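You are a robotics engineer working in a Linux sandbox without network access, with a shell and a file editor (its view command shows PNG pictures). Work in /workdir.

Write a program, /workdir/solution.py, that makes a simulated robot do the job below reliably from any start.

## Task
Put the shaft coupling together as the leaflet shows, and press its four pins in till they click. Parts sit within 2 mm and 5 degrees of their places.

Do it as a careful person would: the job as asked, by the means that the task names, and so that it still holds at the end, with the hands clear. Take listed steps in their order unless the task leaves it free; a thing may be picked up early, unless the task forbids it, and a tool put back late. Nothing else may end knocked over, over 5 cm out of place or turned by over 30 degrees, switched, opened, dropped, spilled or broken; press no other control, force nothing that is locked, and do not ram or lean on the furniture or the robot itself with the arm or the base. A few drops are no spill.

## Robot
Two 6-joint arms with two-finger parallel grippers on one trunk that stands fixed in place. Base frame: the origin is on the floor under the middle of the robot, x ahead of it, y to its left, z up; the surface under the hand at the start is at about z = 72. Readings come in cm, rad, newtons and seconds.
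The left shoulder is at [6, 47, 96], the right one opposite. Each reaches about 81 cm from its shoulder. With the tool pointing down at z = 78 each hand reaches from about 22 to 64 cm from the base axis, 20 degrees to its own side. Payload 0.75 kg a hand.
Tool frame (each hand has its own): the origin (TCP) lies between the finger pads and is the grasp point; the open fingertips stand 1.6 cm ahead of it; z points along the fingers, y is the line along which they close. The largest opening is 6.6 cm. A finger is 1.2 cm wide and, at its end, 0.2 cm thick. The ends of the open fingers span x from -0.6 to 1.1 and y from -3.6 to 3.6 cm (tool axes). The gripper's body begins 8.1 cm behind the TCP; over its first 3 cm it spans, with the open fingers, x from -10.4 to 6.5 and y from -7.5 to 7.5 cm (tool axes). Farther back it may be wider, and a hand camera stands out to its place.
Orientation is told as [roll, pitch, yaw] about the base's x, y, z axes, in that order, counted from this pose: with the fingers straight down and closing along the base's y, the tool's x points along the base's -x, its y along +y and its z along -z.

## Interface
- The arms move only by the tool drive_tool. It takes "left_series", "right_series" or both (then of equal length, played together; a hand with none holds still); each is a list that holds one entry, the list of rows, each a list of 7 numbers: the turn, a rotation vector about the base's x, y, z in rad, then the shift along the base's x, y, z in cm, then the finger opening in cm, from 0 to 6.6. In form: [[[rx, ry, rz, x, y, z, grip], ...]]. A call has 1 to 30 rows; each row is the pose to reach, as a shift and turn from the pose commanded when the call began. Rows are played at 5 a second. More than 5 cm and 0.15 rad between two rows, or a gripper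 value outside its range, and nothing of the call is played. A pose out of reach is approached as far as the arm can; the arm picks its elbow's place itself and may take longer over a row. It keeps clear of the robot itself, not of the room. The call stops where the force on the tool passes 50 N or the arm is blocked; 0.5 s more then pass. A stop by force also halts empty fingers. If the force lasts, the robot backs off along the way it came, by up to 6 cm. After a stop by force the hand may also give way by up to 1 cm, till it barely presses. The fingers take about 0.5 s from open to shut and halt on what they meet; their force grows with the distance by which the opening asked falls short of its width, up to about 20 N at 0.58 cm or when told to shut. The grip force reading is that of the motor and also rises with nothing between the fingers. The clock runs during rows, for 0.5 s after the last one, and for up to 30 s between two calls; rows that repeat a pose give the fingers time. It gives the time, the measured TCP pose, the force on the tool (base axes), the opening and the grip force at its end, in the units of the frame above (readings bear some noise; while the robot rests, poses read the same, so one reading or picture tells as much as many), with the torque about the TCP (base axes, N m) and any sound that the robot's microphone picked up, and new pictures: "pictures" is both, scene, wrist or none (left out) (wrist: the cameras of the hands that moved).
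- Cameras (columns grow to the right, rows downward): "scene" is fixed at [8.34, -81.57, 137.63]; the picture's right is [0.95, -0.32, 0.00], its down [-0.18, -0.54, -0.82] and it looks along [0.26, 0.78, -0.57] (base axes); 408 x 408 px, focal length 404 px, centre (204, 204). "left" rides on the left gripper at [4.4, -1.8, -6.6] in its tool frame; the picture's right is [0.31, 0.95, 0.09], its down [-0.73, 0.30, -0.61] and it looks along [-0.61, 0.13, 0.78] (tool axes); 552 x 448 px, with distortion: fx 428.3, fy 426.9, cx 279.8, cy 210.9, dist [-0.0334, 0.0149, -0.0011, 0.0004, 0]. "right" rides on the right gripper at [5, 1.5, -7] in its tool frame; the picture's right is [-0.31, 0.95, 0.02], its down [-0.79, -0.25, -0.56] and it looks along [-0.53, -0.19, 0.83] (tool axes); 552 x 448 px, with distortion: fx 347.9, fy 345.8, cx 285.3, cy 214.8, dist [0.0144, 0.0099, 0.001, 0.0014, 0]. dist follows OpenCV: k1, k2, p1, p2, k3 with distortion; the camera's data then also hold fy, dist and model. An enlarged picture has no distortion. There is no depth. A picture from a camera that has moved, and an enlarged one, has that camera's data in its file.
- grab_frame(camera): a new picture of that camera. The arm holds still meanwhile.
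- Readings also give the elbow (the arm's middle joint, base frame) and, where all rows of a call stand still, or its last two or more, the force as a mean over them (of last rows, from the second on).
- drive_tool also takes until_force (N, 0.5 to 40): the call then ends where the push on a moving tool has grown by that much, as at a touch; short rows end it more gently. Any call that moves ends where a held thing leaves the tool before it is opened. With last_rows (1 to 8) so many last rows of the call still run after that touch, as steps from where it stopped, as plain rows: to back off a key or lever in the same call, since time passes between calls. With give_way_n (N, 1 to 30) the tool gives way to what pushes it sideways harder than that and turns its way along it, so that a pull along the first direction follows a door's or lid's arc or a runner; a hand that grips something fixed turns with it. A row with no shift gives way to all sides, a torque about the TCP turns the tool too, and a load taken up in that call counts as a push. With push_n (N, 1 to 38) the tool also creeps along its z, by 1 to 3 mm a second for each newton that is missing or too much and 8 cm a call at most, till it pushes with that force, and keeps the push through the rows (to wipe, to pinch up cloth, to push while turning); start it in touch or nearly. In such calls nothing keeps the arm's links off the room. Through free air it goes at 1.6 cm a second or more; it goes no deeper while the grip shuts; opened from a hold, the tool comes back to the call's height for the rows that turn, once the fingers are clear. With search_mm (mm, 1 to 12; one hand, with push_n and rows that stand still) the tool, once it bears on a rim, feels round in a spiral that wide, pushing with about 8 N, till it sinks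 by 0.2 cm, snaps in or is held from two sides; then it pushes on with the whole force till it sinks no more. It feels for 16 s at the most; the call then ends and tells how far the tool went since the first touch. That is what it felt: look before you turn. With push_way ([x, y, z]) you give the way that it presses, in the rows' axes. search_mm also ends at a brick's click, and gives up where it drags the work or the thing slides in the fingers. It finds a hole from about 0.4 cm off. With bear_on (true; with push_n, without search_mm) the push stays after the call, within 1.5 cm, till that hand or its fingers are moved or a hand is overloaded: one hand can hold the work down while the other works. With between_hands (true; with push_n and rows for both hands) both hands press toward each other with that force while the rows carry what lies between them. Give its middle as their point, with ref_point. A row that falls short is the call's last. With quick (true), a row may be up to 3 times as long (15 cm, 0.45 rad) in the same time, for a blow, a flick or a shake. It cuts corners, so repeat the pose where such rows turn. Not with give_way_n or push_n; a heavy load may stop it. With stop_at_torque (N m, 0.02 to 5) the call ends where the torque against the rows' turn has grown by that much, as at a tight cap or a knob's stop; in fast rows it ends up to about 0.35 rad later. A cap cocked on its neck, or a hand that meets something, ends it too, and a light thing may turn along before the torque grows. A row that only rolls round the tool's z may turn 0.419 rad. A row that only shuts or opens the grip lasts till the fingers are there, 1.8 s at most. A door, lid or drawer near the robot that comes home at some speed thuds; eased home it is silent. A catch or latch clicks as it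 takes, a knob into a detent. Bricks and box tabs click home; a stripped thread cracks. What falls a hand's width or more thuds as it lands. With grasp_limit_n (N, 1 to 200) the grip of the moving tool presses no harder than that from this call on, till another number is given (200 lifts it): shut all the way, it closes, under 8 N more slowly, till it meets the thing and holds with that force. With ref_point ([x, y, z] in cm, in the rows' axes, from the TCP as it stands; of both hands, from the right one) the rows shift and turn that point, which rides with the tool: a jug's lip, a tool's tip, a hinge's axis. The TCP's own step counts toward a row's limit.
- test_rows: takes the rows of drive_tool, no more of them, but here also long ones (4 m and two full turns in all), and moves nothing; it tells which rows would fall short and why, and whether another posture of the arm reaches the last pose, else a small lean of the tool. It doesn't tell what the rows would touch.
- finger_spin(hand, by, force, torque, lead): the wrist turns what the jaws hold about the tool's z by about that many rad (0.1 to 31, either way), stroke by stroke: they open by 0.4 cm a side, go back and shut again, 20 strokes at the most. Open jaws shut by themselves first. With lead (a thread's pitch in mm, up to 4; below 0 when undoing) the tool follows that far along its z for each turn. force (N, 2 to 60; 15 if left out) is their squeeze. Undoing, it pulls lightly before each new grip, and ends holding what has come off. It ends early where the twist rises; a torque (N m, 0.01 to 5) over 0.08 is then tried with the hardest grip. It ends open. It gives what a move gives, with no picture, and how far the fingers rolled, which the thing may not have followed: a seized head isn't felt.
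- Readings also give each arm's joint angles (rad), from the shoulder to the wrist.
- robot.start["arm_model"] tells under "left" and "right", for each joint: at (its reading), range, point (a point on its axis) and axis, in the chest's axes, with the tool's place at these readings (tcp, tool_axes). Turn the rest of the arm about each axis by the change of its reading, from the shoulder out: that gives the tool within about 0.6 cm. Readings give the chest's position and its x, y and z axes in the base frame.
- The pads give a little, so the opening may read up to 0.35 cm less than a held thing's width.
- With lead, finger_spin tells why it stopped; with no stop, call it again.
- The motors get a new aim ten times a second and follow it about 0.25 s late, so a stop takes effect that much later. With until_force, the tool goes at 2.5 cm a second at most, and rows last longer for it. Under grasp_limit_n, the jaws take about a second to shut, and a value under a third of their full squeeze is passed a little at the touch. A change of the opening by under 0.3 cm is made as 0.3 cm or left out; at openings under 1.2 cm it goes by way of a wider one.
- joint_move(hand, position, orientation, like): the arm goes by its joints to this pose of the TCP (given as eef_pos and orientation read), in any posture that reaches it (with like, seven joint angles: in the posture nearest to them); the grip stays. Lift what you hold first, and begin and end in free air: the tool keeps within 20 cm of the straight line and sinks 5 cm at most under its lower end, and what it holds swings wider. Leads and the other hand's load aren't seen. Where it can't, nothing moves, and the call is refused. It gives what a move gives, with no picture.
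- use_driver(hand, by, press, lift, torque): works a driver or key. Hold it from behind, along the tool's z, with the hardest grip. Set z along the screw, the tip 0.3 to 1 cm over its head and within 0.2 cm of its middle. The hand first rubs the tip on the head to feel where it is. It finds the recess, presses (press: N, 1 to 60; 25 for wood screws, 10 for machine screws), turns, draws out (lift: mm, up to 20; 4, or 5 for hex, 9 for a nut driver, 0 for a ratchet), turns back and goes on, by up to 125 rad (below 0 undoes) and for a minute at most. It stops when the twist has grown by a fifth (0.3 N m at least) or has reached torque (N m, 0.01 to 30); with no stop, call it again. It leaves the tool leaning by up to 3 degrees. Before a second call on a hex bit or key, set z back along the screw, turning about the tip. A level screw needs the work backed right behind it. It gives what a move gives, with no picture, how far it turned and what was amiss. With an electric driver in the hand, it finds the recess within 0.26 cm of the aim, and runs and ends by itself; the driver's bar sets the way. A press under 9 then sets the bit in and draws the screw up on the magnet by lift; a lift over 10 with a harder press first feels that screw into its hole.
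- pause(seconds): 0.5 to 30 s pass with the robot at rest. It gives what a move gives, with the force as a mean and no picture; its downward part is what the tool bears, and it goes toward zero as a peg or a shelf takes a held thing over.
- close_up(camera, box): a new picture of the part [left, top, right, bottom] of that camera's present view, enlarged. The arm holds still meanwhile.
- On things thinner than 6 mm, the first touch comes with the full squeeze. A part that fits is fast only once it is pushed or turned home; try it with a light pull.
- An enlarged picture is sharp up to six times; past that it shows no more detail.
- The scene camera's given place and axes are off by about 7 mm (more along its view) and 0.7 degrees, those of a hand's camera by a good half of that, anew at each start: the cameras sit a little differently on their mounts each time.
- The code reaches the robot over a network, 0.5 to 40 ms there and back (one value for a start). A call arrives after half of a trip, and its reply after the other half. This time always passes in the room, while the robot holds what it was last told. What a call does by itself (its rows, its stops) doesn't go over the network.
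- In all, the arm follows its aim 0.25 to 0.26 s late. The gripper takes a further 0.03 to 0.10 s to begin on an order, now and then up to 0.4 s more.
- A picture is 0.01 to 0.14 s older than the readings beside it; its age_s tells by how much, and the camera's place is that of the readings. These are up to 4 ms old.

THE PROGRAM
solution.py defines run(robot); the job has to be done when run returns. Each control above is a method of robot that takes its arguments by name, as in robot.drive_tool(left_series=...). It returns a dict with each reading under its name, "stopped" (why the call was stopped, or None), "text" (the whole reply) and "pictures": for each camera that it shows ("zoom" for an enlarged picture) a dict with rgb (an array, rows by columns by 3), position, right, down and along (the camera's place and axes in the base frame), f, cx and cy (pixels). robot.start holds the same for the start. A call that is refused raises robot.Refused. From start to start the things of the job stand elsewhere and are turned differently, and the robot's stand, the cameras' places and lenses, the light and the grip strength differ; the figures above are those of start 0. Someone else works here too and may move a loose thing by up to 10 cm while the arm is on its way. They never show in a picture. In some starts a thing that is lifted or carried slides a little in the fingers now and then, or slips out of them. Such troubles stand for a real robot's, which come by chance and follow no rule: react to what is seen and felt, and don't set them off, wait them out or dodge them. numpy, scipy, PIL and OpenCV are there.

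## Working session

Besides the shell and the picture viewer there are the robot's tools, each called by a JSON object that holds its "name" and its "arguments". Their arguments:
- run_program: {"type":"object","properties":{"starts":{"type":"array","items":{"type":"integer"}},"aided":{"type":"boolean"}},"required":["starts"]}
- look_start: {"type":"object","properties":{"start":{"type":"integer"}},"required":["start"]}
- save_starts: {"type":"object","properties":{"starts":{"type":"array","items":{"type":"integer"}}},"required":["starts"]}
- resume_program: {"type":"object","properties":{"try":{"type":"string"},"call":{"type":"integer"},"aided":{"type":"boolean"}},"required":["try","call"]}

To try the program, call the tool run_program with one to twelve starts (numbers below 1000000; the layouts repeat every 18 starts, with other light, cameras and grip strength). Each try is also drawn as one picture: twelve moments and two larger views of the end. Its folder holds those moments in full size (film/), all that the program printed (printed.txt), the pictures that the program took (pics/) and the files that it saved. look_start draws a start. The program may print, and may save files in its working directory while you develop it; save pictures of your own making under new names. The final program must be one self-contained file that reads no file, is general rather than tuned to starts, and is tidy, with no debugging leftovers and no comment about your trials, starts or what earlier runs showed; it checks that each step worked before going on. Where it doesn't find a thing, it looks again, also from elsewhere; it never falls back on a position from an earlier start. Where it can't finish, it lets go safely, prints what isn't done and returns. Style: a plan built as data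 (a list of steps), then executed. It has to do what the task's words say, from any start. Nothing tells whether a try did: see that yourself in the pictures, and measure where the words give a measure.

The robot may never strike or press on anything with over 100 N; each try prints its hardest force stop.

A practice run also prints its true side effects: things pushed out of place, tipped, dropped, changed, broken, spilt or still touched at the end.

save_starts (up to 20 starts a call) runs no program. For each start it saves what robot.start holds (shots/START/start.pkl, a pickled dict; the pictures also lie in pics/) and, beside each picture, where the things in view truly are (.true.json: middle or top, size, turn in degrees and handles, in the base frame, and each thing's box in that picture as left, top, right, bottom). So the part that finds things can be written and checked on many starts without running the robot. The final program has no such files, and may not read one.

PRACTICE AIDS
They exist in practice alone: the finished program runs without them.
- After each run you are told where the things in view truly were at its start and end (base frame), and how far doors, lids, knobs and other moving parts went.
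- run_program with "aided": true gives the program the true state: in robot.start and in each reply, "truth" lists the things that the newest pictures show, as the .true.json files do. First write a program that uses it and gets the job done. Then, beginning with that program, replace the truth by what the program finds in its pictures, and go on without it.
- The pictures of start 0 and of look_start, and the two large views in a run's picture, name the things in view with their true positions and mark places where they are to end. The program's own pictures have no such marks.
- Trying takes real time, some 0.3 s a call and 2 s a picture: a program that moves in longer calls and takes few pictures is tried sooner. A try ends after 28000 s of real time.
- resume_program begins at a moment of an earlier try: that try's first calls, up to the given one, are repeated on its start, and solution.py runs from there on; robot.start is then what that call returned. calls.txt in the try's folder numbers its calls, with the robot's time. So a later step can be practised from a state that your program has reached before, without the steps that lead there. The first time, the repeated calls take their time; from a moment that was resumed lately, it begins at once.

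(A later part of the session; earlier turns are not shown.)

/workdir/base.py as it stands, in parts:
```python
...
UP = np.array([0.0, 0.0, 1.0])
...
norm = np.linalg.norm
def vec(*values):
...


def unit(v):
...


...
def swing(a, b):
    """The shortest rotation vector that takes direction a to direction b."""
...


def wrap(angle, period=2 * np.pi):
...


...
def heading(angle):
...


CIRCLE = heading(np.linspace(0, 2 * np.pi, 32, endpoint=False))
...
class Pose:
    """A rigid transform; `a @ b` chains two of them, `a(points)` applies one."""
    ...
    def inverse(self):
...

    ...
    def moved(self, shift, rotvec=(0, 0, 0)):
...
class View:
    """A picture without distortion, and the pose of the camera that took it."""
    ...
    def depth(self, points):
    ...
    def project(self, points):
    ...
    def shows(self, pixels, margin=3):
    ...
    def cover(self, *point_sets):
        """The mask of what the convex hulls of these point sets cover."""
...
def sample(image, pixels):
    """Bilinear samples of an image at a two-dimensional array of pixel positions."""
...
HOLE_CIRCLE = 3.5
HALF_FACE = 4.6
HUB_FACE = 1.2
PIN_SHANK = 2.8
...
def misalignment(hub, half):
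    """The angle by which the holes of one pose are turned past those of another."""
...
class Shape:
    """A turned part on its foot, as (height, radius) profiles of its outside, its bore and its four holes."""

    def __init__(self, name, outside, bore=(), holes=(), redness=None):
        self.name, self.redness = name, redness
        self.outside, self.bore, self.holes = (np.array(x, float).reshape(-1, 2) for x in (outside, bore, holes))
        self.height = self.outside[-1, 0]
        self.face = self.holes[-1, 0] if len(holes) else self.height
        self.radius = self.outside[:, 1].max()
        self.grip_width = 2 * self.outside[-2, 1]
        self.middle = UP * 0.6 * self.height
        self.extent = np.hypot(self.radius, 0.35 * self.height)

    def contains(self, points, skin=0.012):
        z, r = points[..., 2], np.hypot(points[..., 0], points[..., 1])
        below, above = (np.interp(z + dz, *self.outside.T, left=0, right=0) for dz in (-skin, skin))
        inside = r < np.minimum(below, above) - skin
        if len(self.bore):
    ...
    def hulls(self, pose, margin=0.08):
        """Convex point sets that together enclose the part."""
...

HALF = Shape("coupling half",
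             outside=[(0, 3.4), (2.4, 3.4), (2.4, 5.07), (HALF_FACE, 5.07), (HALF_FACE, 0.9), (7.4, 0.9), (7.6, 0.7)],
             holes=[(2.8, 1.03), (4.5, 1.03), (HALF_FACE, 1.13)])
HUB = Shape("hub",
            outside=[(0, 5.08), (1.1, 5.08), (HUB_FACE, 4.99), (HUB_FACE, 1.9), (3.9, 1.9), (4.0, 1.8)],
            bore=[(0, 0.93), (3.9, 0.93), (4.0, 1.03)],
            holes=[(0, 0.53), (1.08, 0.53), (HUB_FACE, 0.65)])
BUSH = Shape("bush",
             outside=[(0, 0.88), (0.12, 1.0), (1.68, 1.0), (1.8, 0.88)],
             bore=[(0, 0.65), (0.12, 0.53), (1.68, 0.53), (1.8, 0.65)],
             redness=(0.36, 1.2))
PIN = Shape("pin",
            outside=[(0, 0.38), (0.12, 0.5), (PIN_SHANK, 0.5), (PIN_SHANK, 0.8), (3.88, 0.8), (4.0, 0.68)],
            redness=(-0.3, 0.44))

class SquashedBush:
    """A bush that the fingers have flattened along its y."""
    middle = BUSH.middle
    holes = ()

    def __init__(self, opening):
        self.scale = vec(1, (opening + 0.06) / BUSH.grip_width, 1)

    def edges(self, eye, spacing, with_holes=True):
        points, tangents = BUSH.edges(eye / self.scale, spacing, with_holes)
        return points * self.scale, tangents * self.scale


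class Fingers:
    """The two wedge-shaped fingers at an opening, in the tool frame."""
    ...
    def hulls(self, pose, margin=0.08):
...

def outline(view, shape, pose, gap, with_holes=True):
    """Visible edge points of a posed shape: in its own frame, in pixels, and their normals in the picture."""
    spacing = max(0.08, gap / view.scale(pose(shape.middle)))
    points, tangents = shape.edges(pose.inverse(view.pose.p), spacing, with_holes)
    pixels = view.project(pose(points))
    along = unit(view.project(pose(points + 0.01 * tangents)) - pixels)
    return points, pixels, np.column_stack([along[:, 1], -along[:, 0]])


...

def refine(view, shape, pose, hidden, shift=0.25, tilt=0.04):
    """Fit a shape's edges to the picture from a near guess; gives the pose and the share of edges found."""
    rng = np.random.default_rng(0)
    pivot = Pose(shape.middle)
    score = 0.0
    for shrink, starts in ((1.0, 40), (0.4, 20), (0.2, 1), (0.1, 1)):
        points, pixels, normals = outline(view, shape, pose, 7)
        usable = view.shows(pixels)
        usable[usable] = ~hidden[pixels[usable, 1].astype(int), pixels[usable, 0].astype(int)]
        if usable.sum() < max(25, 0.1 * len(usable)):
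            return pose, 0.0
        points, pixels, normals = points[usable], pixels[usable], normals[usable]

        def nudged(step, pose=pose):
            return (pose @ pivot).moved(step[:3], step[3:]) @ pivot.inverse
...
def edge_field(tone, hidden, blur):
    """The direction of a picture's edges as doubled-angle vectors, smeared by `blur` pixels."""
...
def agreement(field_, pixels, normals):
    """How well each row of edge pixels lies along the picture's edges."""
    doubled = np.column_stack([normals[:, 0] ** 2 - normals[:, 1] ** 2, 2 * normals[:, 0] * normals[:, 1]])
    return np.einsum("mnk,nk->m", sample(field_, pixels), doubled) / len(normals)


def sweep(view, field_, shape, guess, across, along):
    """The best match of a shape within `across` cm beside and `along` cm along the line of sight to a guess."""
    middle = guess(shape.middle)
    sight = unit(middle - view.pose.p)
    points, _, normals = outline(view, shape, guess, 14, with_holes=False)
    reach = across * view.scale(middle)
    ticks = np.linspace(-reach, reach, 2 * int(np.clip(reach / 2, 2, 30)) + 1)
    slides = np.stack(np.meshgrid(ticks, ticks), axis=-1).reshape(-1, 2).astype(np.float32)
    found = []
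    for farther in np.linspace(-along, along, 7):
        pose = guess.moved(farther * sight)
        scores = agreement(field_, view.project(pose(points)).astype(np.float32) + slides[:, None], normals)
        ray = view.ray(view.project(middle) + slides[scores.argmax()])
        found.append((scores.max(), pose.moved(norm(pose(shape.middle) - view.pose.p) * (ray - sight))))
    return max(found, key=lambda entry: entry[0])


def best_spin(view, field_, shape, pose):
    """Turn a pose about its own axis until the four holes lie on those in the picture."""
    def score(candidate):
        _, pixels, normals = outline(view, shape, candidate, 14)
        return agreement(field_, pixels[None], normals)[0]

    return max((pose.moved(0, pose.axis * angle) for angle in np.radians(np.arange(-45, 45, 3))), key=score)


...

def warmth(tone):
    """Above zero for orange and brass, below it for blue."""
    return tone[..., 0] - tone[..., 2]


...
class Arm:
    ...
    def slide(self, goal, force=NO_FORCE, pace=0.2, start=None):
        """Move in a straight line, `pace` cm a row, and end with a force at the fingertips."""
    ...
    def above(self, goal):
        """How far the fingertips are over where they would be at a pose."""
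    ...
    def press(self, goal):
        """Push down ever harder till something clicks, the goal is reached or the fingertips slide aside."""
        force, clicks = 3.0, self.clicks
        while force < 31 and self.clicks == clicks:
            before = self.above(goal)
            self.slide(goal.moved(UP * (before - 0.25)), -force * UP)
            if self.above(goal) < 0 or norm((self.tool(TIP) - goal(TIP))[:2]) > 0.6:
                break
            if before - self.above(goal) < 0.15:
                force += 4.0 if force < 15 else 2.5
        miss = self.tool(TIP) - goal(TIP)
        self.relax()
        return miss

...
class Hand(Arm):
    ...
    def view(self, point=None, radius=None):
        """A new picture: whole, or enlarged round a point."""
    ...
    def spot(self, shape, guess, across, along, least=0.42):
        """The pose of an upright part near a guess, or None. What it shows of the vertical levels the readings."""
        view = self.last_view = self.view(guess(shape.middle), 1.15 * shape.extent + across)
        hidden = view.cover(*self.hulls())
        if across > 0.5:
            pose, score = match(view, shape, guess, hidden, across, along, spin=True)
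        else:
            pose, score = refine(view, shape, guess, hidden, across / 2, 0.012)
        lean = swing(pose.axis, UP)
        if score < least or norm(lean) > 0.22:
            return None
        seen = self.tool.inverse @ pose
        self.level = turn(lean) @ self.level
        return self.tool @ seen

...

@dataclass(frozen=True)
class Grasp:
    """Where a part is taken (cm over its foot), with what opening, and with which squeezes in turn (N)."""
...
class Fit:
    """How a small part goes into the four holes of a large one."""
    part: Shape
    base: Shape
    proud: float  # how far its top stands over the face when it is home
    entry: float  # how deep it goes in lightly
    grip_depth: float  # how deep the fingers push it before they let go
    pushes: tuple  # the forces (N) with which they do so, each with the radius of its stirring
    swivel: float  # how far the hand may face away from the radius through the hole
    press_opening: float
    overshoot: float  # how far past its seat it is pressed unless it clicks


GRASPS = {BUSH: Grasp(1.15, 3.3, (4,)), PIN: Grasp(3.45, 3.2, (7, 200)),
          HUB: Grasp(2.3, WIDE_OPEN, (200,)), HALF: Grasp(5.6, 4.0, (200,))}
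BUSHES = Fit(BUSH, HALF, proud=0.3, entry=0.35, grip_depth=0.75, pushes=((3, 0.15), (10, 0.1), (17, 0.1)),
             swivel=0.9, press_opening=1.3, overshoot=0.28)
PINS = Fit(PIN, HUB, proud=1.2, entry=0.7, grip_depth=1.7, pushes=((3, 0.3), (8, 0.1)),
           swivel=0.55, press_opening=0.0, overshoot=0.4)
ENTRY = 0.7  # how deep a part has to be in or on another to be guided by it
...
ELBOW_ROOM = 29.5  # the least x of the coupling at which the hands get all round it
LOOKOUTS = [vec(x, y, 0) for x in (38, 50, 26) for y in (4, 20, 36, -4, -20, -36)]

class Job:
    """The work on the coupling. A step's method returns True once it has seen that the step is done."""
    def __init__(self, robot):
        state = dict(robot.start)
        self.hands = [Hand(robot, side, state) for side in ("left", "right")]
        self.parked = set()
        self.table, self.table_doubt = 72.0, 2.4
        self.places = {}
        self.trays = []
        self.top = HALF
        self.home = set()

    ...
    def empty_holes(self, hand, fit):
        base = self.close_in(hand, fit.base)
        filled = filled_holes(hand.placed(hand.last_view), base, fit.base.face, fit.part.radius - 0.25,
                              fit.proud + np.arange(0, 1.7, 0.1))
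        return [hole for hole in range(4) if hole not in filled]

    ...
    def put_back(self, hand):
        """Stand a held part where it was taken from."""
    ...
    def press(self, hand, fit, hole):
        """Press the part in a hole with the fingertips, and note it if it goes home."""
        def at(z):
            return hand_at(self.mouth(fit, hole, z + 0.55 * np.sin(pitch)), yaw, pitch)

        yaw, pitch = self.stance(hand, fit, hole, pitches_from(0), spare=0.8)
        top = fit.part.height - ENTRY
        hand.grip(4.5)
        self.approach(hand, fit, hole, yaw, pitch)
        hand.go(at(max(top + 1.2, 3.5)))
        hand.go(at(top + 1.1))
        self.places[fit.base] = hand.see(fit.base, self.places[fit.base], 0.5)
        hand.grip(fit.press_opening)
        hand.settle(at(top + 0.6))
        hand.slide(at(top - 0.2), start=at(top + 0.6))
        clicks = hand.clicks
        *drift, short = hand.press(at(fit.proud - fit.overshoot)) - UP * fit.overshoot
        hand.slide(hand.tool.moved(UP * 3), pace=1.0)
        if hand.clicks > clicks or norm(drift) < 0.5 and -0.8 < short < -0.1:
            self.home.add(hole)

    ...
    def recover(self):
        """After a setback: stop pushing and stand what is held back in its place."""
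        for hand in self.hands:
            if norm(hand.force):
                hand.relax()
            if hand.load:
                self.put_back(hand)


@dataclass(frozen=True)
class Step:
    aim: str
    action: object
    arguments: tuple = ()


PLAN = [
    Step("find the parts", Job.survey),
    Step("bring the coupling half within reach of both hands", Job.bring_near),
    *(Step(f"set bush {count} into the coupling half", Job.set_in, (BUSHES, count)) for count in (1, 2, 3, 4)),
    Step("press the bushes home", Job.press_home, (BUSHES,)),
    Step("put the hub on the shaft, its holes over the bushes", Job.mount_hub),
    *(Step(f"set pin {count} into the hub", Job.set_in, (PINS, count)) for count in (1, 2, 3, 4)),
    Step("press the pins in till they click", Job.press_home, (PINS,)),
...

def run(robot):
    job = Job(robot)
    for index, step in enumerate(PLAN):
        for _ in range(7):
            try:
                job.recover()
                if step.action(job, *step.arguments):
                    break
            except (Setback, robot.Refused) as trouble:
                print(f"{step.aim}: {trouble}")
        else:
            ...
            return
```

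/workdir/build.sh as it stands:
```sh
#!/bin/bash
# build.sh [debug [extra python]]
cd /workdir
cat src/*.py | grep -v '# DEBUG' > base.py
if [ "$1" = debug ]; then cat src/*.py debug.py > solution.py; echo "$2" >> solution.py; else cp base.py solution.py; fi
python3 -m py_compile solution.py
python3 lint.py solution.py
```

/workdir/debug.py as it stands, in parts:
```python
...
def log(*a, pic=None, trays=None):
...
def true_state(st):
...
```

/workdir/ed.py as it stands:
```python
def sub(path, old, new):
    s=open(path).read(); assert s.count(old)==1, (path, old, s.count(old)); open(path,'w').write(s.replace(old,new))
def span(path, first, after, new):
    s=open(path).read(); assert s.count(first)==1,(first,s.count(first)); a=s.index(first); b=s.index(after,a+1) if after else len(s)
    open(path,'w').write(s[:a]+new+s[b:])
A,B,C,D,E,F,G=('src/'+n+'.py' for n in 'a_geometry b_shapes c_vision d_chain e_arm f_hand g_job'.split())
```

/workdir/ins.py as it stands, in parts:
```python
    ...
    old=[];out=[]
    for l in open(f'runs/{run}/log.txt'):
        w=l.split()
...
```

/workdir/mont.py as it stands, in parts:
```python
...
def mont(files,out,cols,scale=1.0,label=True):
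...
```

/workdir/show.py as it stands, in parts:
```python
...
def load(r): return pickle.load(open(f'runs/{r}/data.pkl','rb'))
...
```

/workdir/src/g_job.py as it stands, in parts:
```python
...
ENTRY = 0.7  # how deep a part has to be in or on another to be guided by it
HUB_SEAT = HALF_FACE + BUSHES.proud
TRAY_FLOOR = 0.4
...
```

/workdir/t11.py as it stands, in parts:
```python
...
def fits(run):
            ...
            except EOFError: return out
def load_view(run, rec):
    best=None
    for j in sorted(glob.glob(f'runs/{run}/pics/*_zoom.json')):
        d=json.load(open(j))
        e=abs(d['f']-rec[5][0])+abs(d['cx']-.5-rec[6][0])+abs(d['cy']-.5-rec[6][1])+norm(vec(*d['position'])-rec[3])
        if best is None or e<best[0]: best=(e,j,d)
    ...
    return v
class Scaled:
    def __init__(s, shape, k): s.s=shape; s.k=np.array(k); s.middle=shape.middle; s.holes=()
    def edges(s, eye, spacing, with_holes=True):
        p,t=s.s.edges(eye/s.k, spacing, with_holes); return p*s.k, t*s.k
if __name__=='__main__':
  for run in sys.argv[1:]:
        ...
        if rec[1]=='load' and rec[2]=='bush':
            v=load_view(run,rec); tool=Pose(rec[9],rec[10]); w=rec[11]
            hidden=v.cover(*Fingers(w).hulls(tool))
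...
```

View /workdir/v/ov.png

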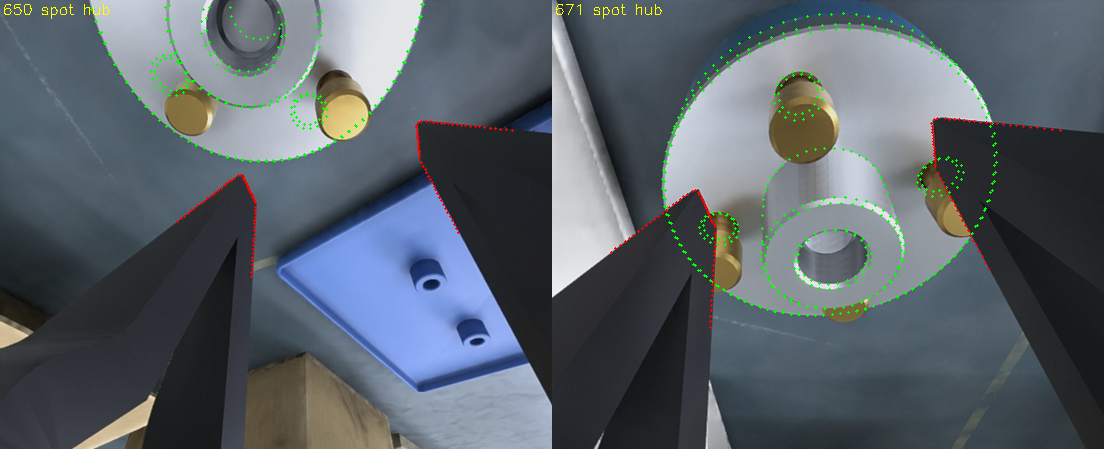

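```bash
cd /workdir && ls runs | tr '\n' ' '; du -sh runs; df -h . | tail -1; cat > t14.py <<'EOF'
from t11 import *
from mont import mont
import time
SH={s.name:s for s in (HALF,HUB,BUSH,PIN)}
PART={HALF:(BUSH,0.3),HUB:(PIN,1.2)}
def ring_match(view, field_, centres, ring):
    pixels = view.project(centres[:, None] + ring)
    x, y = np.moveaxis(unit(np.roll(pixels, 1, axis=1) - np.roll(pixels, -1, axis=1)), -1, 0)
    return -(sample(field_, pixels) * np.dstack([x * x - y * y, 2 * x * y])).sum(axis=2).mean(axis=1)
def spin2(view, field_, shape, pose):
    part, proud = PART[shape]
    centres = pose(HOLE_CIRCLE * heading(np.radians(np.arange(360))))
    def rims(profile, lift):
        return np.mean([ring_match(view, field_, centres, (r * CIRCLE + UP * (z + lift)) @ pose.R.T) for z, r in profile], axis=0)
    empty = rims(shape.holes[-2:], 0)
    tops = np.arange(proud - 0.2, part.height - 0.4, 0.08)
    prof = np.vstack([part.outside[-2:], part.bore[-2:]])
    filled = np.array([rims(prof, shape.face + top - part.height) for top in tops])
    f = ndimage.grey_dilation(filled.max(axis=0), structure=-0.01*np.arange(-3,4)**2, mode="wrap")
    tot = np.maximum(empty, f).reshape(4, 90)
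    a = (tot**2).sum(axis=0).argmax()
    s=(tot**2).sum(axis=0); far=np.abs((np.arange(90)-a+45)%90-45)>6
    return (a+45)%90-45, empty.reshape(4,90)[:,a], f.reshape(4,90)[:,a], s[far].max()/s[a]
_c={}
def views(run):
    if run not in _c: _c[run]=[(j,json.load(open(j))) for j in sorted(glob.glob(f'runs/{run}/pics/*_zoom.json'))]
    return _c[run]
def lv(run,rec):
    j,d=min(views(run),key=lambda x:abs(x[1]['f']-rec[5][0])+abs(x[1]['cx']-.5-rec[6][0])+abs(x[1]['cy']-.5-rec[6][1])+norm(vec(*x[1]['position'])-rec[3]))
    d=dict(d); d['rgb']=np.array(Image.open(j[:-5]+'.png').convert('RGB'))
    v=View(d); v.pose=Pose(rec[3],rec[4]); v.name=j
    return v
if __name__=='__main__':
    ims=[]
    for run in sys.argv[1:]:
        n=0; T=0
        for rec in fits(run):
            sh=SH[rec[2]]
            if rec[1]!='spot' or sh not in PART or rec[0]<60: continue
            v=lv(run,rec); pose=Pose(rec[7],rec[8]); tool=Pose(rec[9],rec[10])
            hidden=v.cover(*Fingers(rec[11]).hulls(tool))
            t=time.time(); fl=edge_field(v.tone,hidden,1.5)
            a,e,f,amb=spin2(v,fl,sh,pose); T+=time.time()-t; n+=1
            if abs(a)>2 or amb>0.8:
                print(run,rec[0],sh.name[-4:],a,e,f,round(amb,2))
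                im=v.rgb[...,::-1].copy()
                for p,col in ((pose,(0,0,255)),(pose.moved(0,pose.axis*np.radians(a)),(0,255,0))):
                    _,px,_=outline(v,sh,p,9)
                    for x,y in px[v.shows(px)]: cv2.circle(im,(int(round(x)),int(round(y))),2,col,-1)
                cv2.putText(im,f"{run} {rec[0]}",(2,24),0,0.9,(0,255,255),2); ims.append(im)
        print(run,n,round(T/n,2))
    if ims: mont(ims[:20],'v/ov.png',5,0.5)
EOF
export OMP_NUM_THREADS=1; python3 t14.py 027_start11 027_start26 027_start1
```

```text
002_start0 003_start0 004_start0 004_start2 004_start7 004_start9 006_start0 007_start0 008_start0 009_start0 010_start0 011_start0 012_start1 012_start12 012_start8 013_start0 014_start0 015_start0 016_start0 017_start55 017_start57 017_start58 017_start59 017_start60 017_start63 017_start64 017_start65 017_start67 017_start68 018_start1 019_start13 019_start2 019_start5 019_start6 020_start0 020_start13 020_start15 020_start3 020_start5 020_start6 021_start0 021_start13 021_start6 022_start0 022_start13 022_start6 023_start13 023_start3 023_start4 024_start0 024_start13 025_start0 026_start13 026_start6 027_start1 027_start11 027_start2 027_start26 027_start5 027_start7 028_start5 1.7G	runs
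/dev/vda        252G  3.2G   79G   4% /
027_start11 298 half 4 [0.55 0.07 0.   0.1 ] [0.71 0.23 0.   0.19] 0.38
027_start11 503 hub 25 [-0.05  0.    0.   -0.08] [0.28 0.   0.   0.2 ] 0.65
027_start11 521 hub 4 [-0.02  0.02  0.46  0.19] [0.29 0.3  0.17 0.5 ] 0.77
027_start11 647 hub 13 [-0.05  0.43 -0.01  0.05] [0.4  0.75 0.35 0.45] 0.32
027_start11 650 hub 20 [0.13 0.26 0.   0.  ] [0.66 0.76 0.   0.  ] 0.18
027_start11 694 hub 4 [-0.02  0.2   0.02  0.2 ] [0.71 0.64 0.49 0.7 ] 0.35
027_start11 697 hub 3 [ 0.1  -0.14 -0.03  0.34] [0.73 0.57 0.29 0.72] 0.38
027_start11 50 0.08
027_start26 690 hub 3 [ 0.26  0.11  0.3  -0.09] [0.29 0.23 0.16 0.63] 0.59
027_start26 719 hub -3 [ 0.17  0.36  0.13 -0.04] [0.6  0.19 0.6  0.59] 0.22
027_start26 722 hub -3 [ 0.18 -0.    0.09  0.  ] [0.63 0.   0.63 0.69] 0.22
027_start26 743 hub -3 [ 0.1   0.31  0.11 -0.1 ] [0.47 0.59 0.36 0.34] 0.31
027_start26 766 hub -4 [ 0.    0.08  0.21 -0.  ] [0.   0.63 0.61 0.7 ] 0.24
027_start26 48 0.08
027_start1 687 hub -3 [0.25 0.16 0.21 0.03] [0.67 0.69 0.73 0.56] 0.29
027_start1 49 0.08
```

View /workdir/v/ov.png

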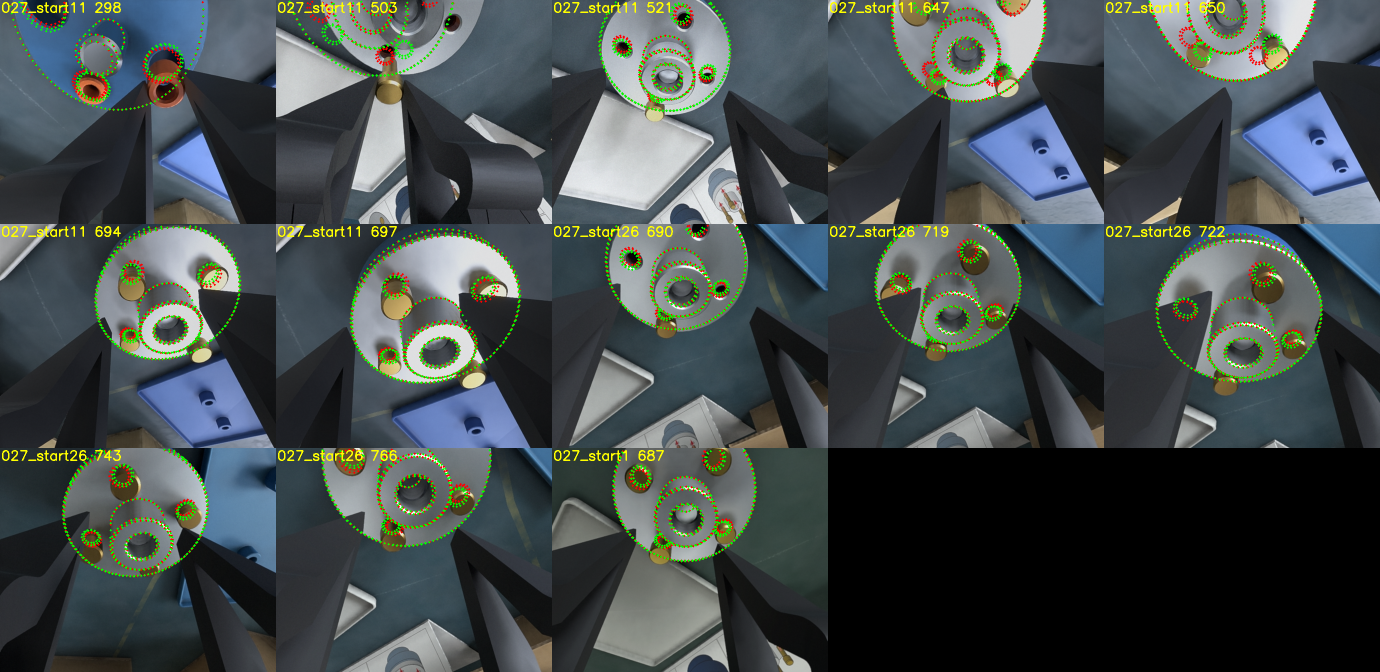

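```bash
cd /workdir && ls runs/027_start11/pics | grep png | sed -n '1,12p;150,160p' | tr '\n' ' '; ls runs/027_start11/pics | grep -c png; grep -cE "close_up|grab_frame" runs/027_start11/calls.txt; head -12 runs/027_start11/calls.txt
```

```text
000_left.png 000_right.png 000_scene.png 001_left.png 002_right.png 008_left.png 009_zoom.png 010_zoom.png 013_left.png 014_zoom.png 015_zoom.png 016_zoom.png 141
138
1 0.0 s grab_frame
2 0.1 s grab_frame
3 3.4 s drive_tool
4 4.2 s joint_move
5 6.1 s drive_tool
6 6.9 s joint_move
7 6.9 s grab_frame
8 7.1 s close_up
9 7.3 s close_up
10 9.5 s drive_tool
11 10.3 s joint_move
12 10.3 s grab_frame
```

```bash
cd /workdir && python3 - <<'EOF'
from ed import *
span('t11.py','def load_view(run, rec):','class Scaled','''_idx={}
def pic_of(run, call):
    if run not in _idx:
        calls=[int(l.split()[0]) for l in open(f'runs/{run}/calls.txt') if 'close_up' in l or 'grab_frame' in l]
        files=sorted((f for f in glob.glob(f'runs/{run}/pics/*.png') if '/000_' not in f), key=lambda f:int(os.path.basename(f).split('_')[0]))
        assert len(calls)==len(files),(len(calls),len(files))
        _idx[run]=dict(zip(calls,files))
    return _idx[run][call]
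def load_view(run, rec):
    f=pic_of(run,rec[0]); d=json.load(open(f[:-4]+'.json')); d['rgb']=np.array(Image.open(f).convert('RGB'))
    v=View(d); v.pose=Pose(rec[3],rec[4]); v.name=f
    return v
''')
sub('t14.py','v=lv(run,rec)','v=load_view(run,rec)')
EOF
export OMP_NUM_THREADS=1; python3 t14.py 027_start11 027_start26 027_start1 027_start2 027_start5 027_start7 023_start13 023_start3 023_start4 022_start0 022_start6
```

```text
027_start11 647 hub 13 [-0.05  0.43 -0.01  0.05] [0.4  0.75 0.35 0.45] 0.32
027_start11 650 hub 20 [0.13 0.26 0.   0.  ] [0.66 0.76 0.   0.  ] 0.18
027_start11 694 hub 4 [-0.02  0.2   0.02  0.2 ] [0.71 0.64 0.49 0.7 ] 0.35
027_start11 697 hub 3 [ 0.1  -0.14 -0.03  0.34] [0.73 0.57 0.29 0.72] 0.38
027_start11 50 0.08
027_start26 719 hub -3 [ 0.17  0.36  0.13 -0.04] [0.6  0.19 0.6  0.59] 0.22
027_start26 722 hub -3 [ 0.18 -0.    0.09  0.  ] [0.63 0.   0.63 0.69] 0.22
027_start26 743 hub -3 [ 0.1   0.31  0.11 -0.1 ] [0.47 0.59 0.36 0.34] 0.31
027_start26 766 hub -4 [ 0.    0.08  0.21 -0.  ] [0.   0.63 0.61 0.7 ] 0.24
027_start26 48 0.08
027_start1 687 hub -3 [0.25 0.16 0.21 0.03] [0.67 0.69 0.73 0.56] 0.29
027_start1 49 0.08
027_start2 656 hub 3 [-0.02 -0.02  0.11  0.25] [0.65 0.17 0.73 0.73] 0.45
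027_start2 659 hub 3 [0.07 0.   0.04 0.37] [0.66 0.   0.68 0.74] 0.29
027_start2 48 0.08
027_start5 682 hub 5 [ 0.08 -0.13  0.24  0.2 ] [0.16 0.4  0.03 0.67] 0.37
027_start5 48 0.08
027_start7 645 hub 3 [0.06 0.02 0.36 0.1 ] [0.39 0.44 0.74 0.68] 0.43
027_start7 670 hub -3 [-0.18  0.04  0.36  0.19] [0.33 0.63 0.62 0.23] 0.2
027_start7 48 0.08
023_start13 603 hub 3 [ 0.1  -0.17  0.01  0.23] [0.24 0.39 0.   0.63] 0.12
023_start13 606 hub 3 [ 0.11 -0.08  0.02  0.33] [0.24 0.39 0.24 0.6 ] 0.16
023_start13 48 0.08
023_start3 688 hub 3 [ 0.11 -0.02  0.    0.21] [0.32 0.43 0.   0.75] 0.11
023_start3 691 hub 3 [ 0.09 -0.18  0.02  0.22] [0.44 0.41 0.17 0.74] 0.11
023_start3 52 0.08
023_start4 538 hub -3 [0.01 0.23 0.38 0.09] [0.61 0.62 0.41 0.41] 0.23
023_start4 47 0.08
022_start0 591 hub 3 [-0.01 -0.08  0.11  0.15] [0.56 0.55 0.81 0.8 ] 0.46
022_start0 595 hub -3 [ 0.09  0.36  0.18 -0.14] [0.62 0.83 0.87 0.64] 0.37
022_start0 626 hub -3 [ 0.05  0.03  0.21 -0.13] [0.61 0.69 0.29 0.32] 0.17
022_start0 649 hub 3 [-0.01 -0.1   0.11  0.14] [0.55 0.57 0.8  0.8 ] 0.44
022_start0 656 hub -4 [ 0.02  0.02  0.   -0.18] [0.64 0.22 0.   0.7 ] 0.13
022_start0 705 hub 3 [-0.01 -0.08  0.07  0.12] [0.56 0.54 0.8  0.75] 0.44
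022_start0 765 hub 3 [ 0.02 -0.07  0.09  0.14] [0.54 0.52 0.79 0.77] 0.47
022_start0 769 hub -3 [ 0.07  0.35  0.16 -0.13] [0.65 0.83 0.79 0.64] 0.4
022_start0 772 hub -3 [ 0.07  0.02  0.   -0.17] [0.64 0.23 0.   0.7 ] 0.14
022_start0 823 hub 3 [ 0.03 -0.08  0.12  0.15] [0.55 0.54 0.8  0.76] 0.44
022_start0 830 hub -4 [ 0.06  0.02  0.   -0.17] [0.62 0.23 0.   0.71] 0.12
022_start0 856 hub 3 [-0.13  0.06  0.16  0.02] [0.33 0.57 0.68 0.58] 0.32
022_start0 884 hub 3 [ 0.01 -0.07  0.12  0.16] [0.55 0.55 0.79 0.78] 0.43
022_start0 888 hub -3 [ 0.06  0.34  0.14 -0.08] [0.63 0.83 0.75 0.65] 0.4
022_start0 918 hub -3 [-0.05  0.13  0.07 -0.18] [0.46 0.69 0.46 0.33] 0.23
022_start0 921 hub -3 [ 0.03  0.06  0.19 -0.07] [0.62 0.66 0.24 0.32] 0.18
022_start0 73 0.08
022_start6 589 hub -3 [0.3  0.32 0.15 0.04] [0.66 0.38 0.64 0.62] 0.24
022_start6 48 0.08
```

View /workdir/v/ov.png

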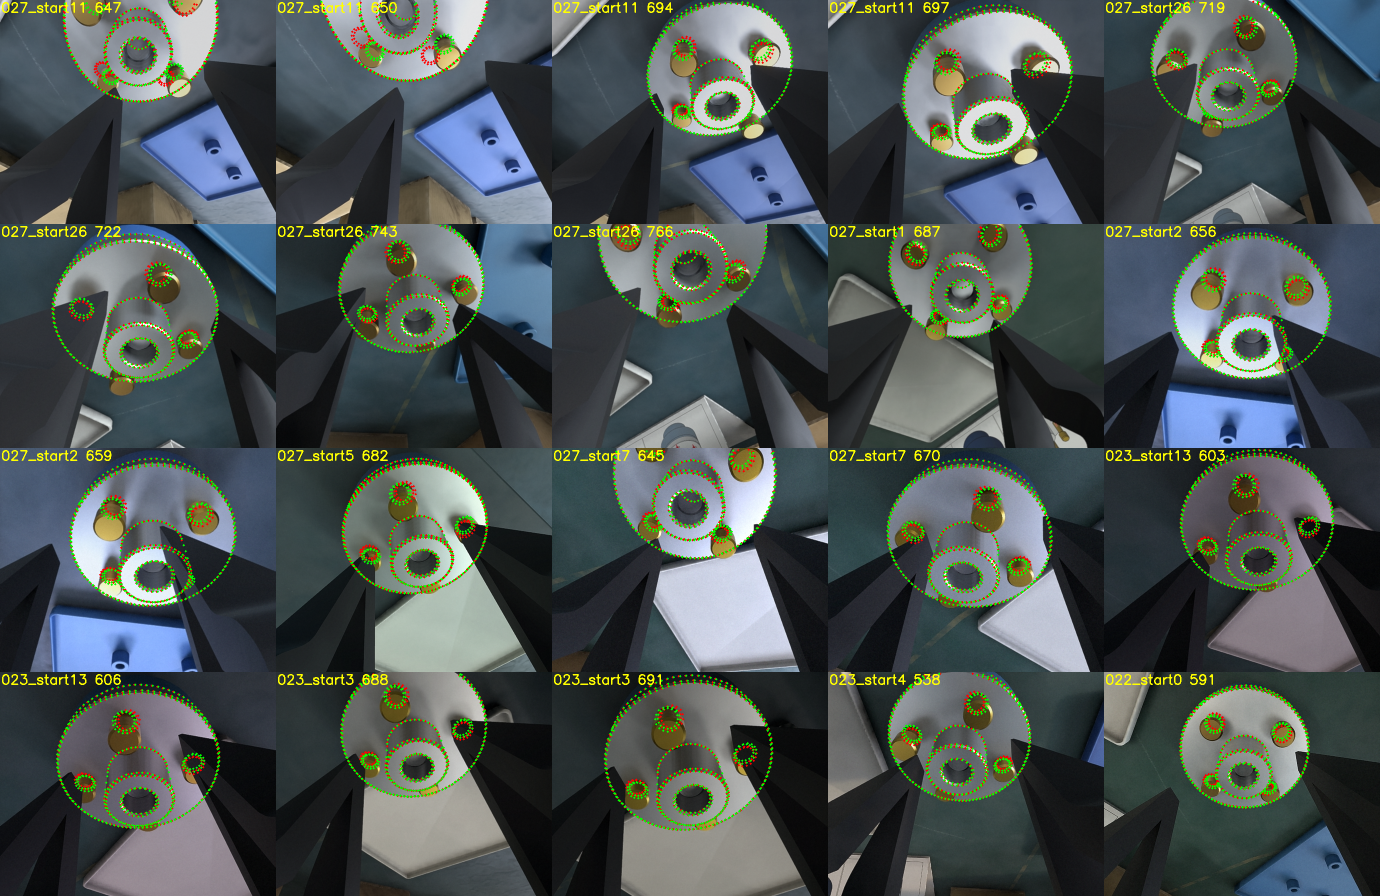

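```bash
cd /workdir && cp -r src src_bak_029 && python3 - <<'EOF'
from ed import *
sub(B,'''    """A turned part on its foot, as (height, radius) profiles of its outside, its bore and its four holes."""

    def __init__(self, name, outside, bore=(), holes=(), redness=None):
        self.name, self.redness = name, redness
''','''    """A turned part on its foot, as (height, radius) profiles of its outside, its bore and its four holes.

    A large part takes a small one, its `insert`, in each hole. A small part has a hue within `redness`,
    and its top stands `proud` of the hole when it is home.
    """

    def __init__(self, name, outside, bore=(), holes=(), insert=None, redness=None, proud=0.0):
        self.name, self.insert, self.redness, self.proud = name, insert, redness, proud
''')
span(B,'HALF = Shape("coupling half",','class SquashedBush','''BUSH = Shape("bush", redness=(0.36, 1.2), proud=0.3,
             outside=[(0, 0.88), (0.12, 1.0), (1.68, 1.0), (1.8, 0.88)],
             bore=[(0, 0.65), (0.12, 0.53), (1.68, 0.53), (1.8, 0.65)])
PIN = Shape("pin", redness=(-0.3, 0.44), proud=1.2,
            outside=[(0, 0.38), (0.12, 0.5), (PIN_SHANK, 0.5), (PIN_SHANK, 0.8), (3.88, 0.8), (4.0, 0.68)])
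HALF = Shape("coupling half", insert=BUSH,
             outside=[(0, 3.4), (2.4, 3.4), (2.4, 5.07), (HALF_FACE, 5.07), (HALF_FACE, 0.9), (7.4, 0.9), (7.6, 0.7)],
             holes=[(2.8, 1.03), (4.5, 1.03), (HALF_FACE, 1.13)])
HUB = Shape("hub", insert=PIN,
            outside=[(0, 5.08), (1.1, 5.08), (HUB_FACE, 4.99), (HUB_FACE, 1.9), (3.9, 1.9), (4.0, 1.8)],
            bore=[(0, 0.93), (3.9, 0.93), (4.0, 1.03)],
            holes=[(0, 0.53), (1.08, 0.53), (HUB_FACE, 0.65)])


''')
s=open(B).read().replace("    holes = ()\n","    insert = None\n").replace("with_holes=True","with_holes"); open(B,'w').write(s)
sub(C,"def outline(view, shape, pose, gap, with_holes=True):","def outline(view, shape, pose, gap, with_holes=False):")
sub(C,"def refine(view, shape, pose, hidden, shift=0.25, tilt=0.04):","def fit_edges(view, shape, pose, hidden, shift, tilt, with_holes=False):")
sub(C,"outline(view, shape, pose, 7)","outline(view, shape, pose, 7, with_holes)")
sub(C,"outline(view, shape, guess, 14, with_holes=False)","outline(view, shape, guess, 14)")
span(C,'''    doubled = np.column_stack(''','def sweep','''    x, y = normals[..., 0], normals[..., 1]
    return (sample(field_, pixels) * np.dstack([x * x - y * y, 2 * x * y])).sum(axis=(1, 2)) / pixels.shape[1]


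''')
span(C,'def best_spin','def warmth','''def find_holes(view, shape, pose, hidden):
    """Turn a pose about its axis till each hole, or the top of an insert in it, lies on one in the picture.

    Gives the turned pose and point sets that enclose the inserts.
    """
    field_, insert = edge_field(view.tone, hidden, 1.5), shape.insert
    centres = HOLE_CIRCLE * heading(np.radians(np.arange(360)))

    def ring_scores(z, radius):
        pixels = view.project(pose(centres[:, None] + radius * CIRCLE + UP * z))
        along = unit(np.roll(pixels, 1, axis=1) - np.roll(pixels, -1, axis=1))
        return agreement(field_, pixels, along[..., ::-1] * (1, -1))

    tops = shape.face + np.arange(insert.proud - 0.2, insert.height - 0.4, 0.08)
    rims = np.vstack([insert.outside[-2:], insert.bore[-2:]]) - (insert.height, 0)
    empty = np.mean([ring_scores(z, r) for z, r in shape.holes[-2:]], axis=0)
    upright = np.mean([[ring_scores(top + z, r) for z, r in rims] for top in tops], axis=1)
    filled = ndimage.grey_dilation(upright, structure=-0.01 * np.arange(-3, 4)[None] ** 2, mode="wrap")
    angle = wrap((np.maximum(empty, filled.max(axis=0)).reshape(4, 90) ** 2).sum(axis=0).argmax(), 90)
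    inserts = [pose(np.vstack([centres[k] + (insert.radius + 0.15) * CIRCLE + UP * z
                               for z in (shape.face, tops[filled[:, k].argmax()])]))
               for k in int(angle) + np.arange(0, 360, 90) if filled[:, k].max() > max(empty[k], 0.3)]
    return pose.moved(0, pose.axis * np.radians(angle)), inserts


def refine(view, shape, guess, hidden, shift, tilt):
    """Fit a shape from a near guess, first its body and then its holes; gives the pose and the share of edges found."""
    pose, score = fit_edges(view, shape, guess, hidden, shift, tilt)
    if shape.insert and score > 0.2:
        pose, inserts = find_holes(view, shape, pose, hidden)
        pose, score = fit_edges(view, shape, pose, hidden | view.cover(*inserts), shift / 2, 0.012, with_holes=True)
    return pose, score


def match(view, shape, guess, hidden, across, along, tilt=0.04):
    """Search round a guess, then fit; gives the pose and the share of edges found."""
    if view.depth(guess(shape.middle)) < 3:
        return guess, 0.0
    scale = view.scale(guess(shape.middle))
    field_ = edge_field(view.tone, hidden, np.clip(across * scale / 40, 1.5, 5))
    pose = sweep(view, field_, shape, guess, across, along)[1]
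    pose = sweep(view, field_, shape, pose, across / 4, along / 2)[1]
    return refine(view, shape, pose, hidden, np.clip(8 / scale, 0.12, 0.5), tilt)


''')
s=open(F).read().replace(", spin=True",""); open(F,'w').write(s)
sub(G,"    proud: float  # how far its top stands over the face when it is home\n","")
sub(G,"BUSH, HALF, proud=0.3, entry","BUSH, HALF, entry")
sub(G,"PIN, HUB, proud=1.2, entry","PIN, HUB, entry")
s=open(G).read().replace("fit.proud","fit.part.proud"); open(G,'w').write(s)
EOF
./build.sh debug; cat > t15.py <<'EOF'
from t11 import *
import time
SH={s.name:s for s in (HALF,HUB,BUSH,PIN)}
rng=np.random.default_rng(1)
for run in sys.argv[1:]:
    out=[]; T=0
    lg={int(l.split()[0]):l for l in open(f'runs/{run}/log.txt') if ' spot ' in l or ' load ' in l}
    prev=None
    for rec in fits(run):
        sh=SH[rec[2]]
        if rec[1]=='load': prev=rec
        if not sh.insert: continue
        old=float(lg[rec[0]].replace('coupling ','').split()[3])
        v=load_view(run,rec); pose=Pose(rec[7],rec[8]); tool=Pose(rec[9],rec[10])
        hs=Fingers(rec[11]).hulls(tool)
        ins = rec[1]=='spot' and prev and rec[0]-prev[0]==1
        if ins: hs+=SH[prev[2]].hulls(Pose(prev[7],prev[8]))
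        hidden=v.cover(*hs)
        t=time.time()
        if ins: p,s=refine(v,sh,pose.moved(rng.normal(size=3)*0.1,rng.normal(size=3)*(0.005,0.005,0.02)),hidden,0.25,0.012)
        else: p,s=match(v,sh,pose.moved(rng.normal(size=3)*0.4,rng.normal(size=3)*(0.015,0.015,0.2)),hidden,1.5,1.5)
        T+=time.time()-t
        d=norm(p(UP*sh.face)-pose(UP*sh.face)); a=np.degrees(misalignment(pose.inverse@p,Pose(0))); tl=np.degrees(norm(swing(p.axis,pose.axis)))
        if old>0.4: out.append((s-old,d,abs(a),tl))
        if (old>0.4)!=(s>0.42) or old>0.4 and (d>0.1 or tl>0.8 or ins and abs(a)>0.6): print(run,rec[0],rec[1],sh.name,'ins' if ins else '',old,round(s,2),round(d,2),round(a,1),round(tl,1))
    out=np.array(out); print(run,len(out),round(T/len(out),2),np.median(out,axis=0),out.min(0)[0])
EOF
export OMP_NUM_THREADS=1; (python3 t15.py 027_start11 027_start26 027_start1 > o1.txt &  python3 t15.py 027_start2 027_start5 027_start7 > o2.txt; wait); cat o1.txt o2.txt
```

```text
Traceback (most recent call last):
  File "/workdir/t15.py", line 1, in <module>
    from t11 import *
  File "/workdir/t11.py", line 3, in <module>
    exec(open('base.py').read())
    ~~~~^^^^^^^^^^^^^^^^^^^^^^^^
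  File "<string>", line 870, in <module>
AttributeError: 'Fit' object has no attribute 'proud'
Traceback (most recent call last):
  File "/workdir/t15.py", line 1, in <module>
    from t11 import *
  File "/workdir/t11.py", line 3, in <module>
    exec(open('base.py').read())
    ~~~~^^^^^^^^^^^^^^^^^^^^^^^^
  File "<string>", line 870, in <module>
AttributeError: 'Fit' object has no attribute 'proud'
```

```bash
cd /workdir && sed -i 's/BUSHES.proud/BUSH.proud/' src/g_job.py && ./build.sh debug; export OMP_NUM_THREADS=1; (python3 t15.py 027_start11 027_start26 027_start1 > o1.txt &  python3 t15.py 027_start2 027_start5 027_start7 > o2.txt; wait); cat o1.txt o2.txt
```

```text
Traceback (most recent call last):
  File "/workdir/t15.py", line 13, in <module>
    old=float(lg[rec[0]].replace('coupling ','').split()[3])
ValueError: could not convert string to float: '[35.03'
Traceback (most recent call last):
  File "/workdir/t15.py", line 13, in <module>
    old=float(lg[rec[0]].replace('coupling ','').split()[3])
ValueError: could not convert string to float: '[35.24'
```

```bash
cd /workdir && sed -i "s/if ' spot ' in l or ' load ' in l/if l.split()[1:2] in (['spot'],['load'])/" t15.py; export OMP_NUM_THREADS=1; (python3 t15.py 027_start11 027_start26 027_start1 > o1.txt &  python3 t15.py 027_start2 027_start5 027_start7 > o2.txt; wait); cat o1.txt o2.txt
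```

```text
027_start11 56 0.24 [0.03 0.   0.02 0.02] -0.14655287974951214
027_start26 55 0.25 [0.03 0.   0.03 0.03] -0.11345104283609186
027_start1 56 0.23 [0.03 0.   0.03 0.02] -0.1219990087891436
027_start2 55 0.25 [0.01 0.   0.02 0.03] -0.12970306036201873
027_start5 55 0.24 [0.02 0.   0.04 0.02] -0.1536970873753053
027_start7 55 0.24 [0.02 0.   0.03 0.03] -0.15600495061514574
```

```bash
cd /workdir && python3 - <<'EOF'
from ed import *
sub(E,"while force < 31 and self.clicks == clicks:","while self.clicks == clicks and force < (31 if self.above(goal) < 0.3 else 41):")
sub(G,"hand.slide(at(top - 0.2), start=at(top + 0.6))","hand.slide(at(fit.part.height - fit.grip_depth - 0.15), start=at(top + 0.6))")
sub(G,"and -0.8 < short < -0.1:","and -fit.give < short < -0.1:")
sub(G,"    overshoot: float  # how far past its seat it is pressed unless it clicks\n","    overshoot: float  # how far past its seat it is pressed unless it clicks\n    give: float  # fingertips that get farther past the seat than this have missed it\n")
sub(G,"overshoot=0.28)","overshoot=0.28, give=0.8)")
sub(G,"press_opening=0.0, overshoot=0.4)","press_opening=0.7, overshoot=0.4, give=0.38)")
span(G,"                self.put_back(hand)\n","@dataclass(frozen=True)\nclass Step",'''                self.put_back(hand)

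    def carry_out(self, step):
        """Try a step till it is seen to be done; tells whether it is."""
        for _ in range(ATTEMPTS):
            log("=====", step.aim)  # DEBUG
            try:
                self.recover()
                if step.action(self, *step.arguments):
                    return True
            except (Setback, self.robot.Refused) as trouble:
                print(f"{step.aim}: {trouble}")
                log("SETBACK", trouble, true_state(self.hands[0].state))  # DEBUG
        return False


''')
sub(G,"        state = dict(robot.start)\n","        self.robot, state = robot, dict(robot.start)\n")
sub(G,"LOOKOUTS = [","ATTEMPTS = 7\nLOOKOUTS = [")
span(G,"def run(robot):",None,'''def run(robot):
    job = Job(robot)
    for index, step in enumerate(PLAN):
        if not job.carry_out(step):
            job.carry_out(PLAN[-1])
            print("Not done:", "; ".join(step.aim for step in PLAN[index:-1] or [step]))
            return
    print("The coupling is put together.")
    print("clicks", sum(h.clicks for h in job.hands), "time", job.hands[0].state["time"])  # DEBUG
''')
EOF
./build.sh debug
```

```text
(no output)
```

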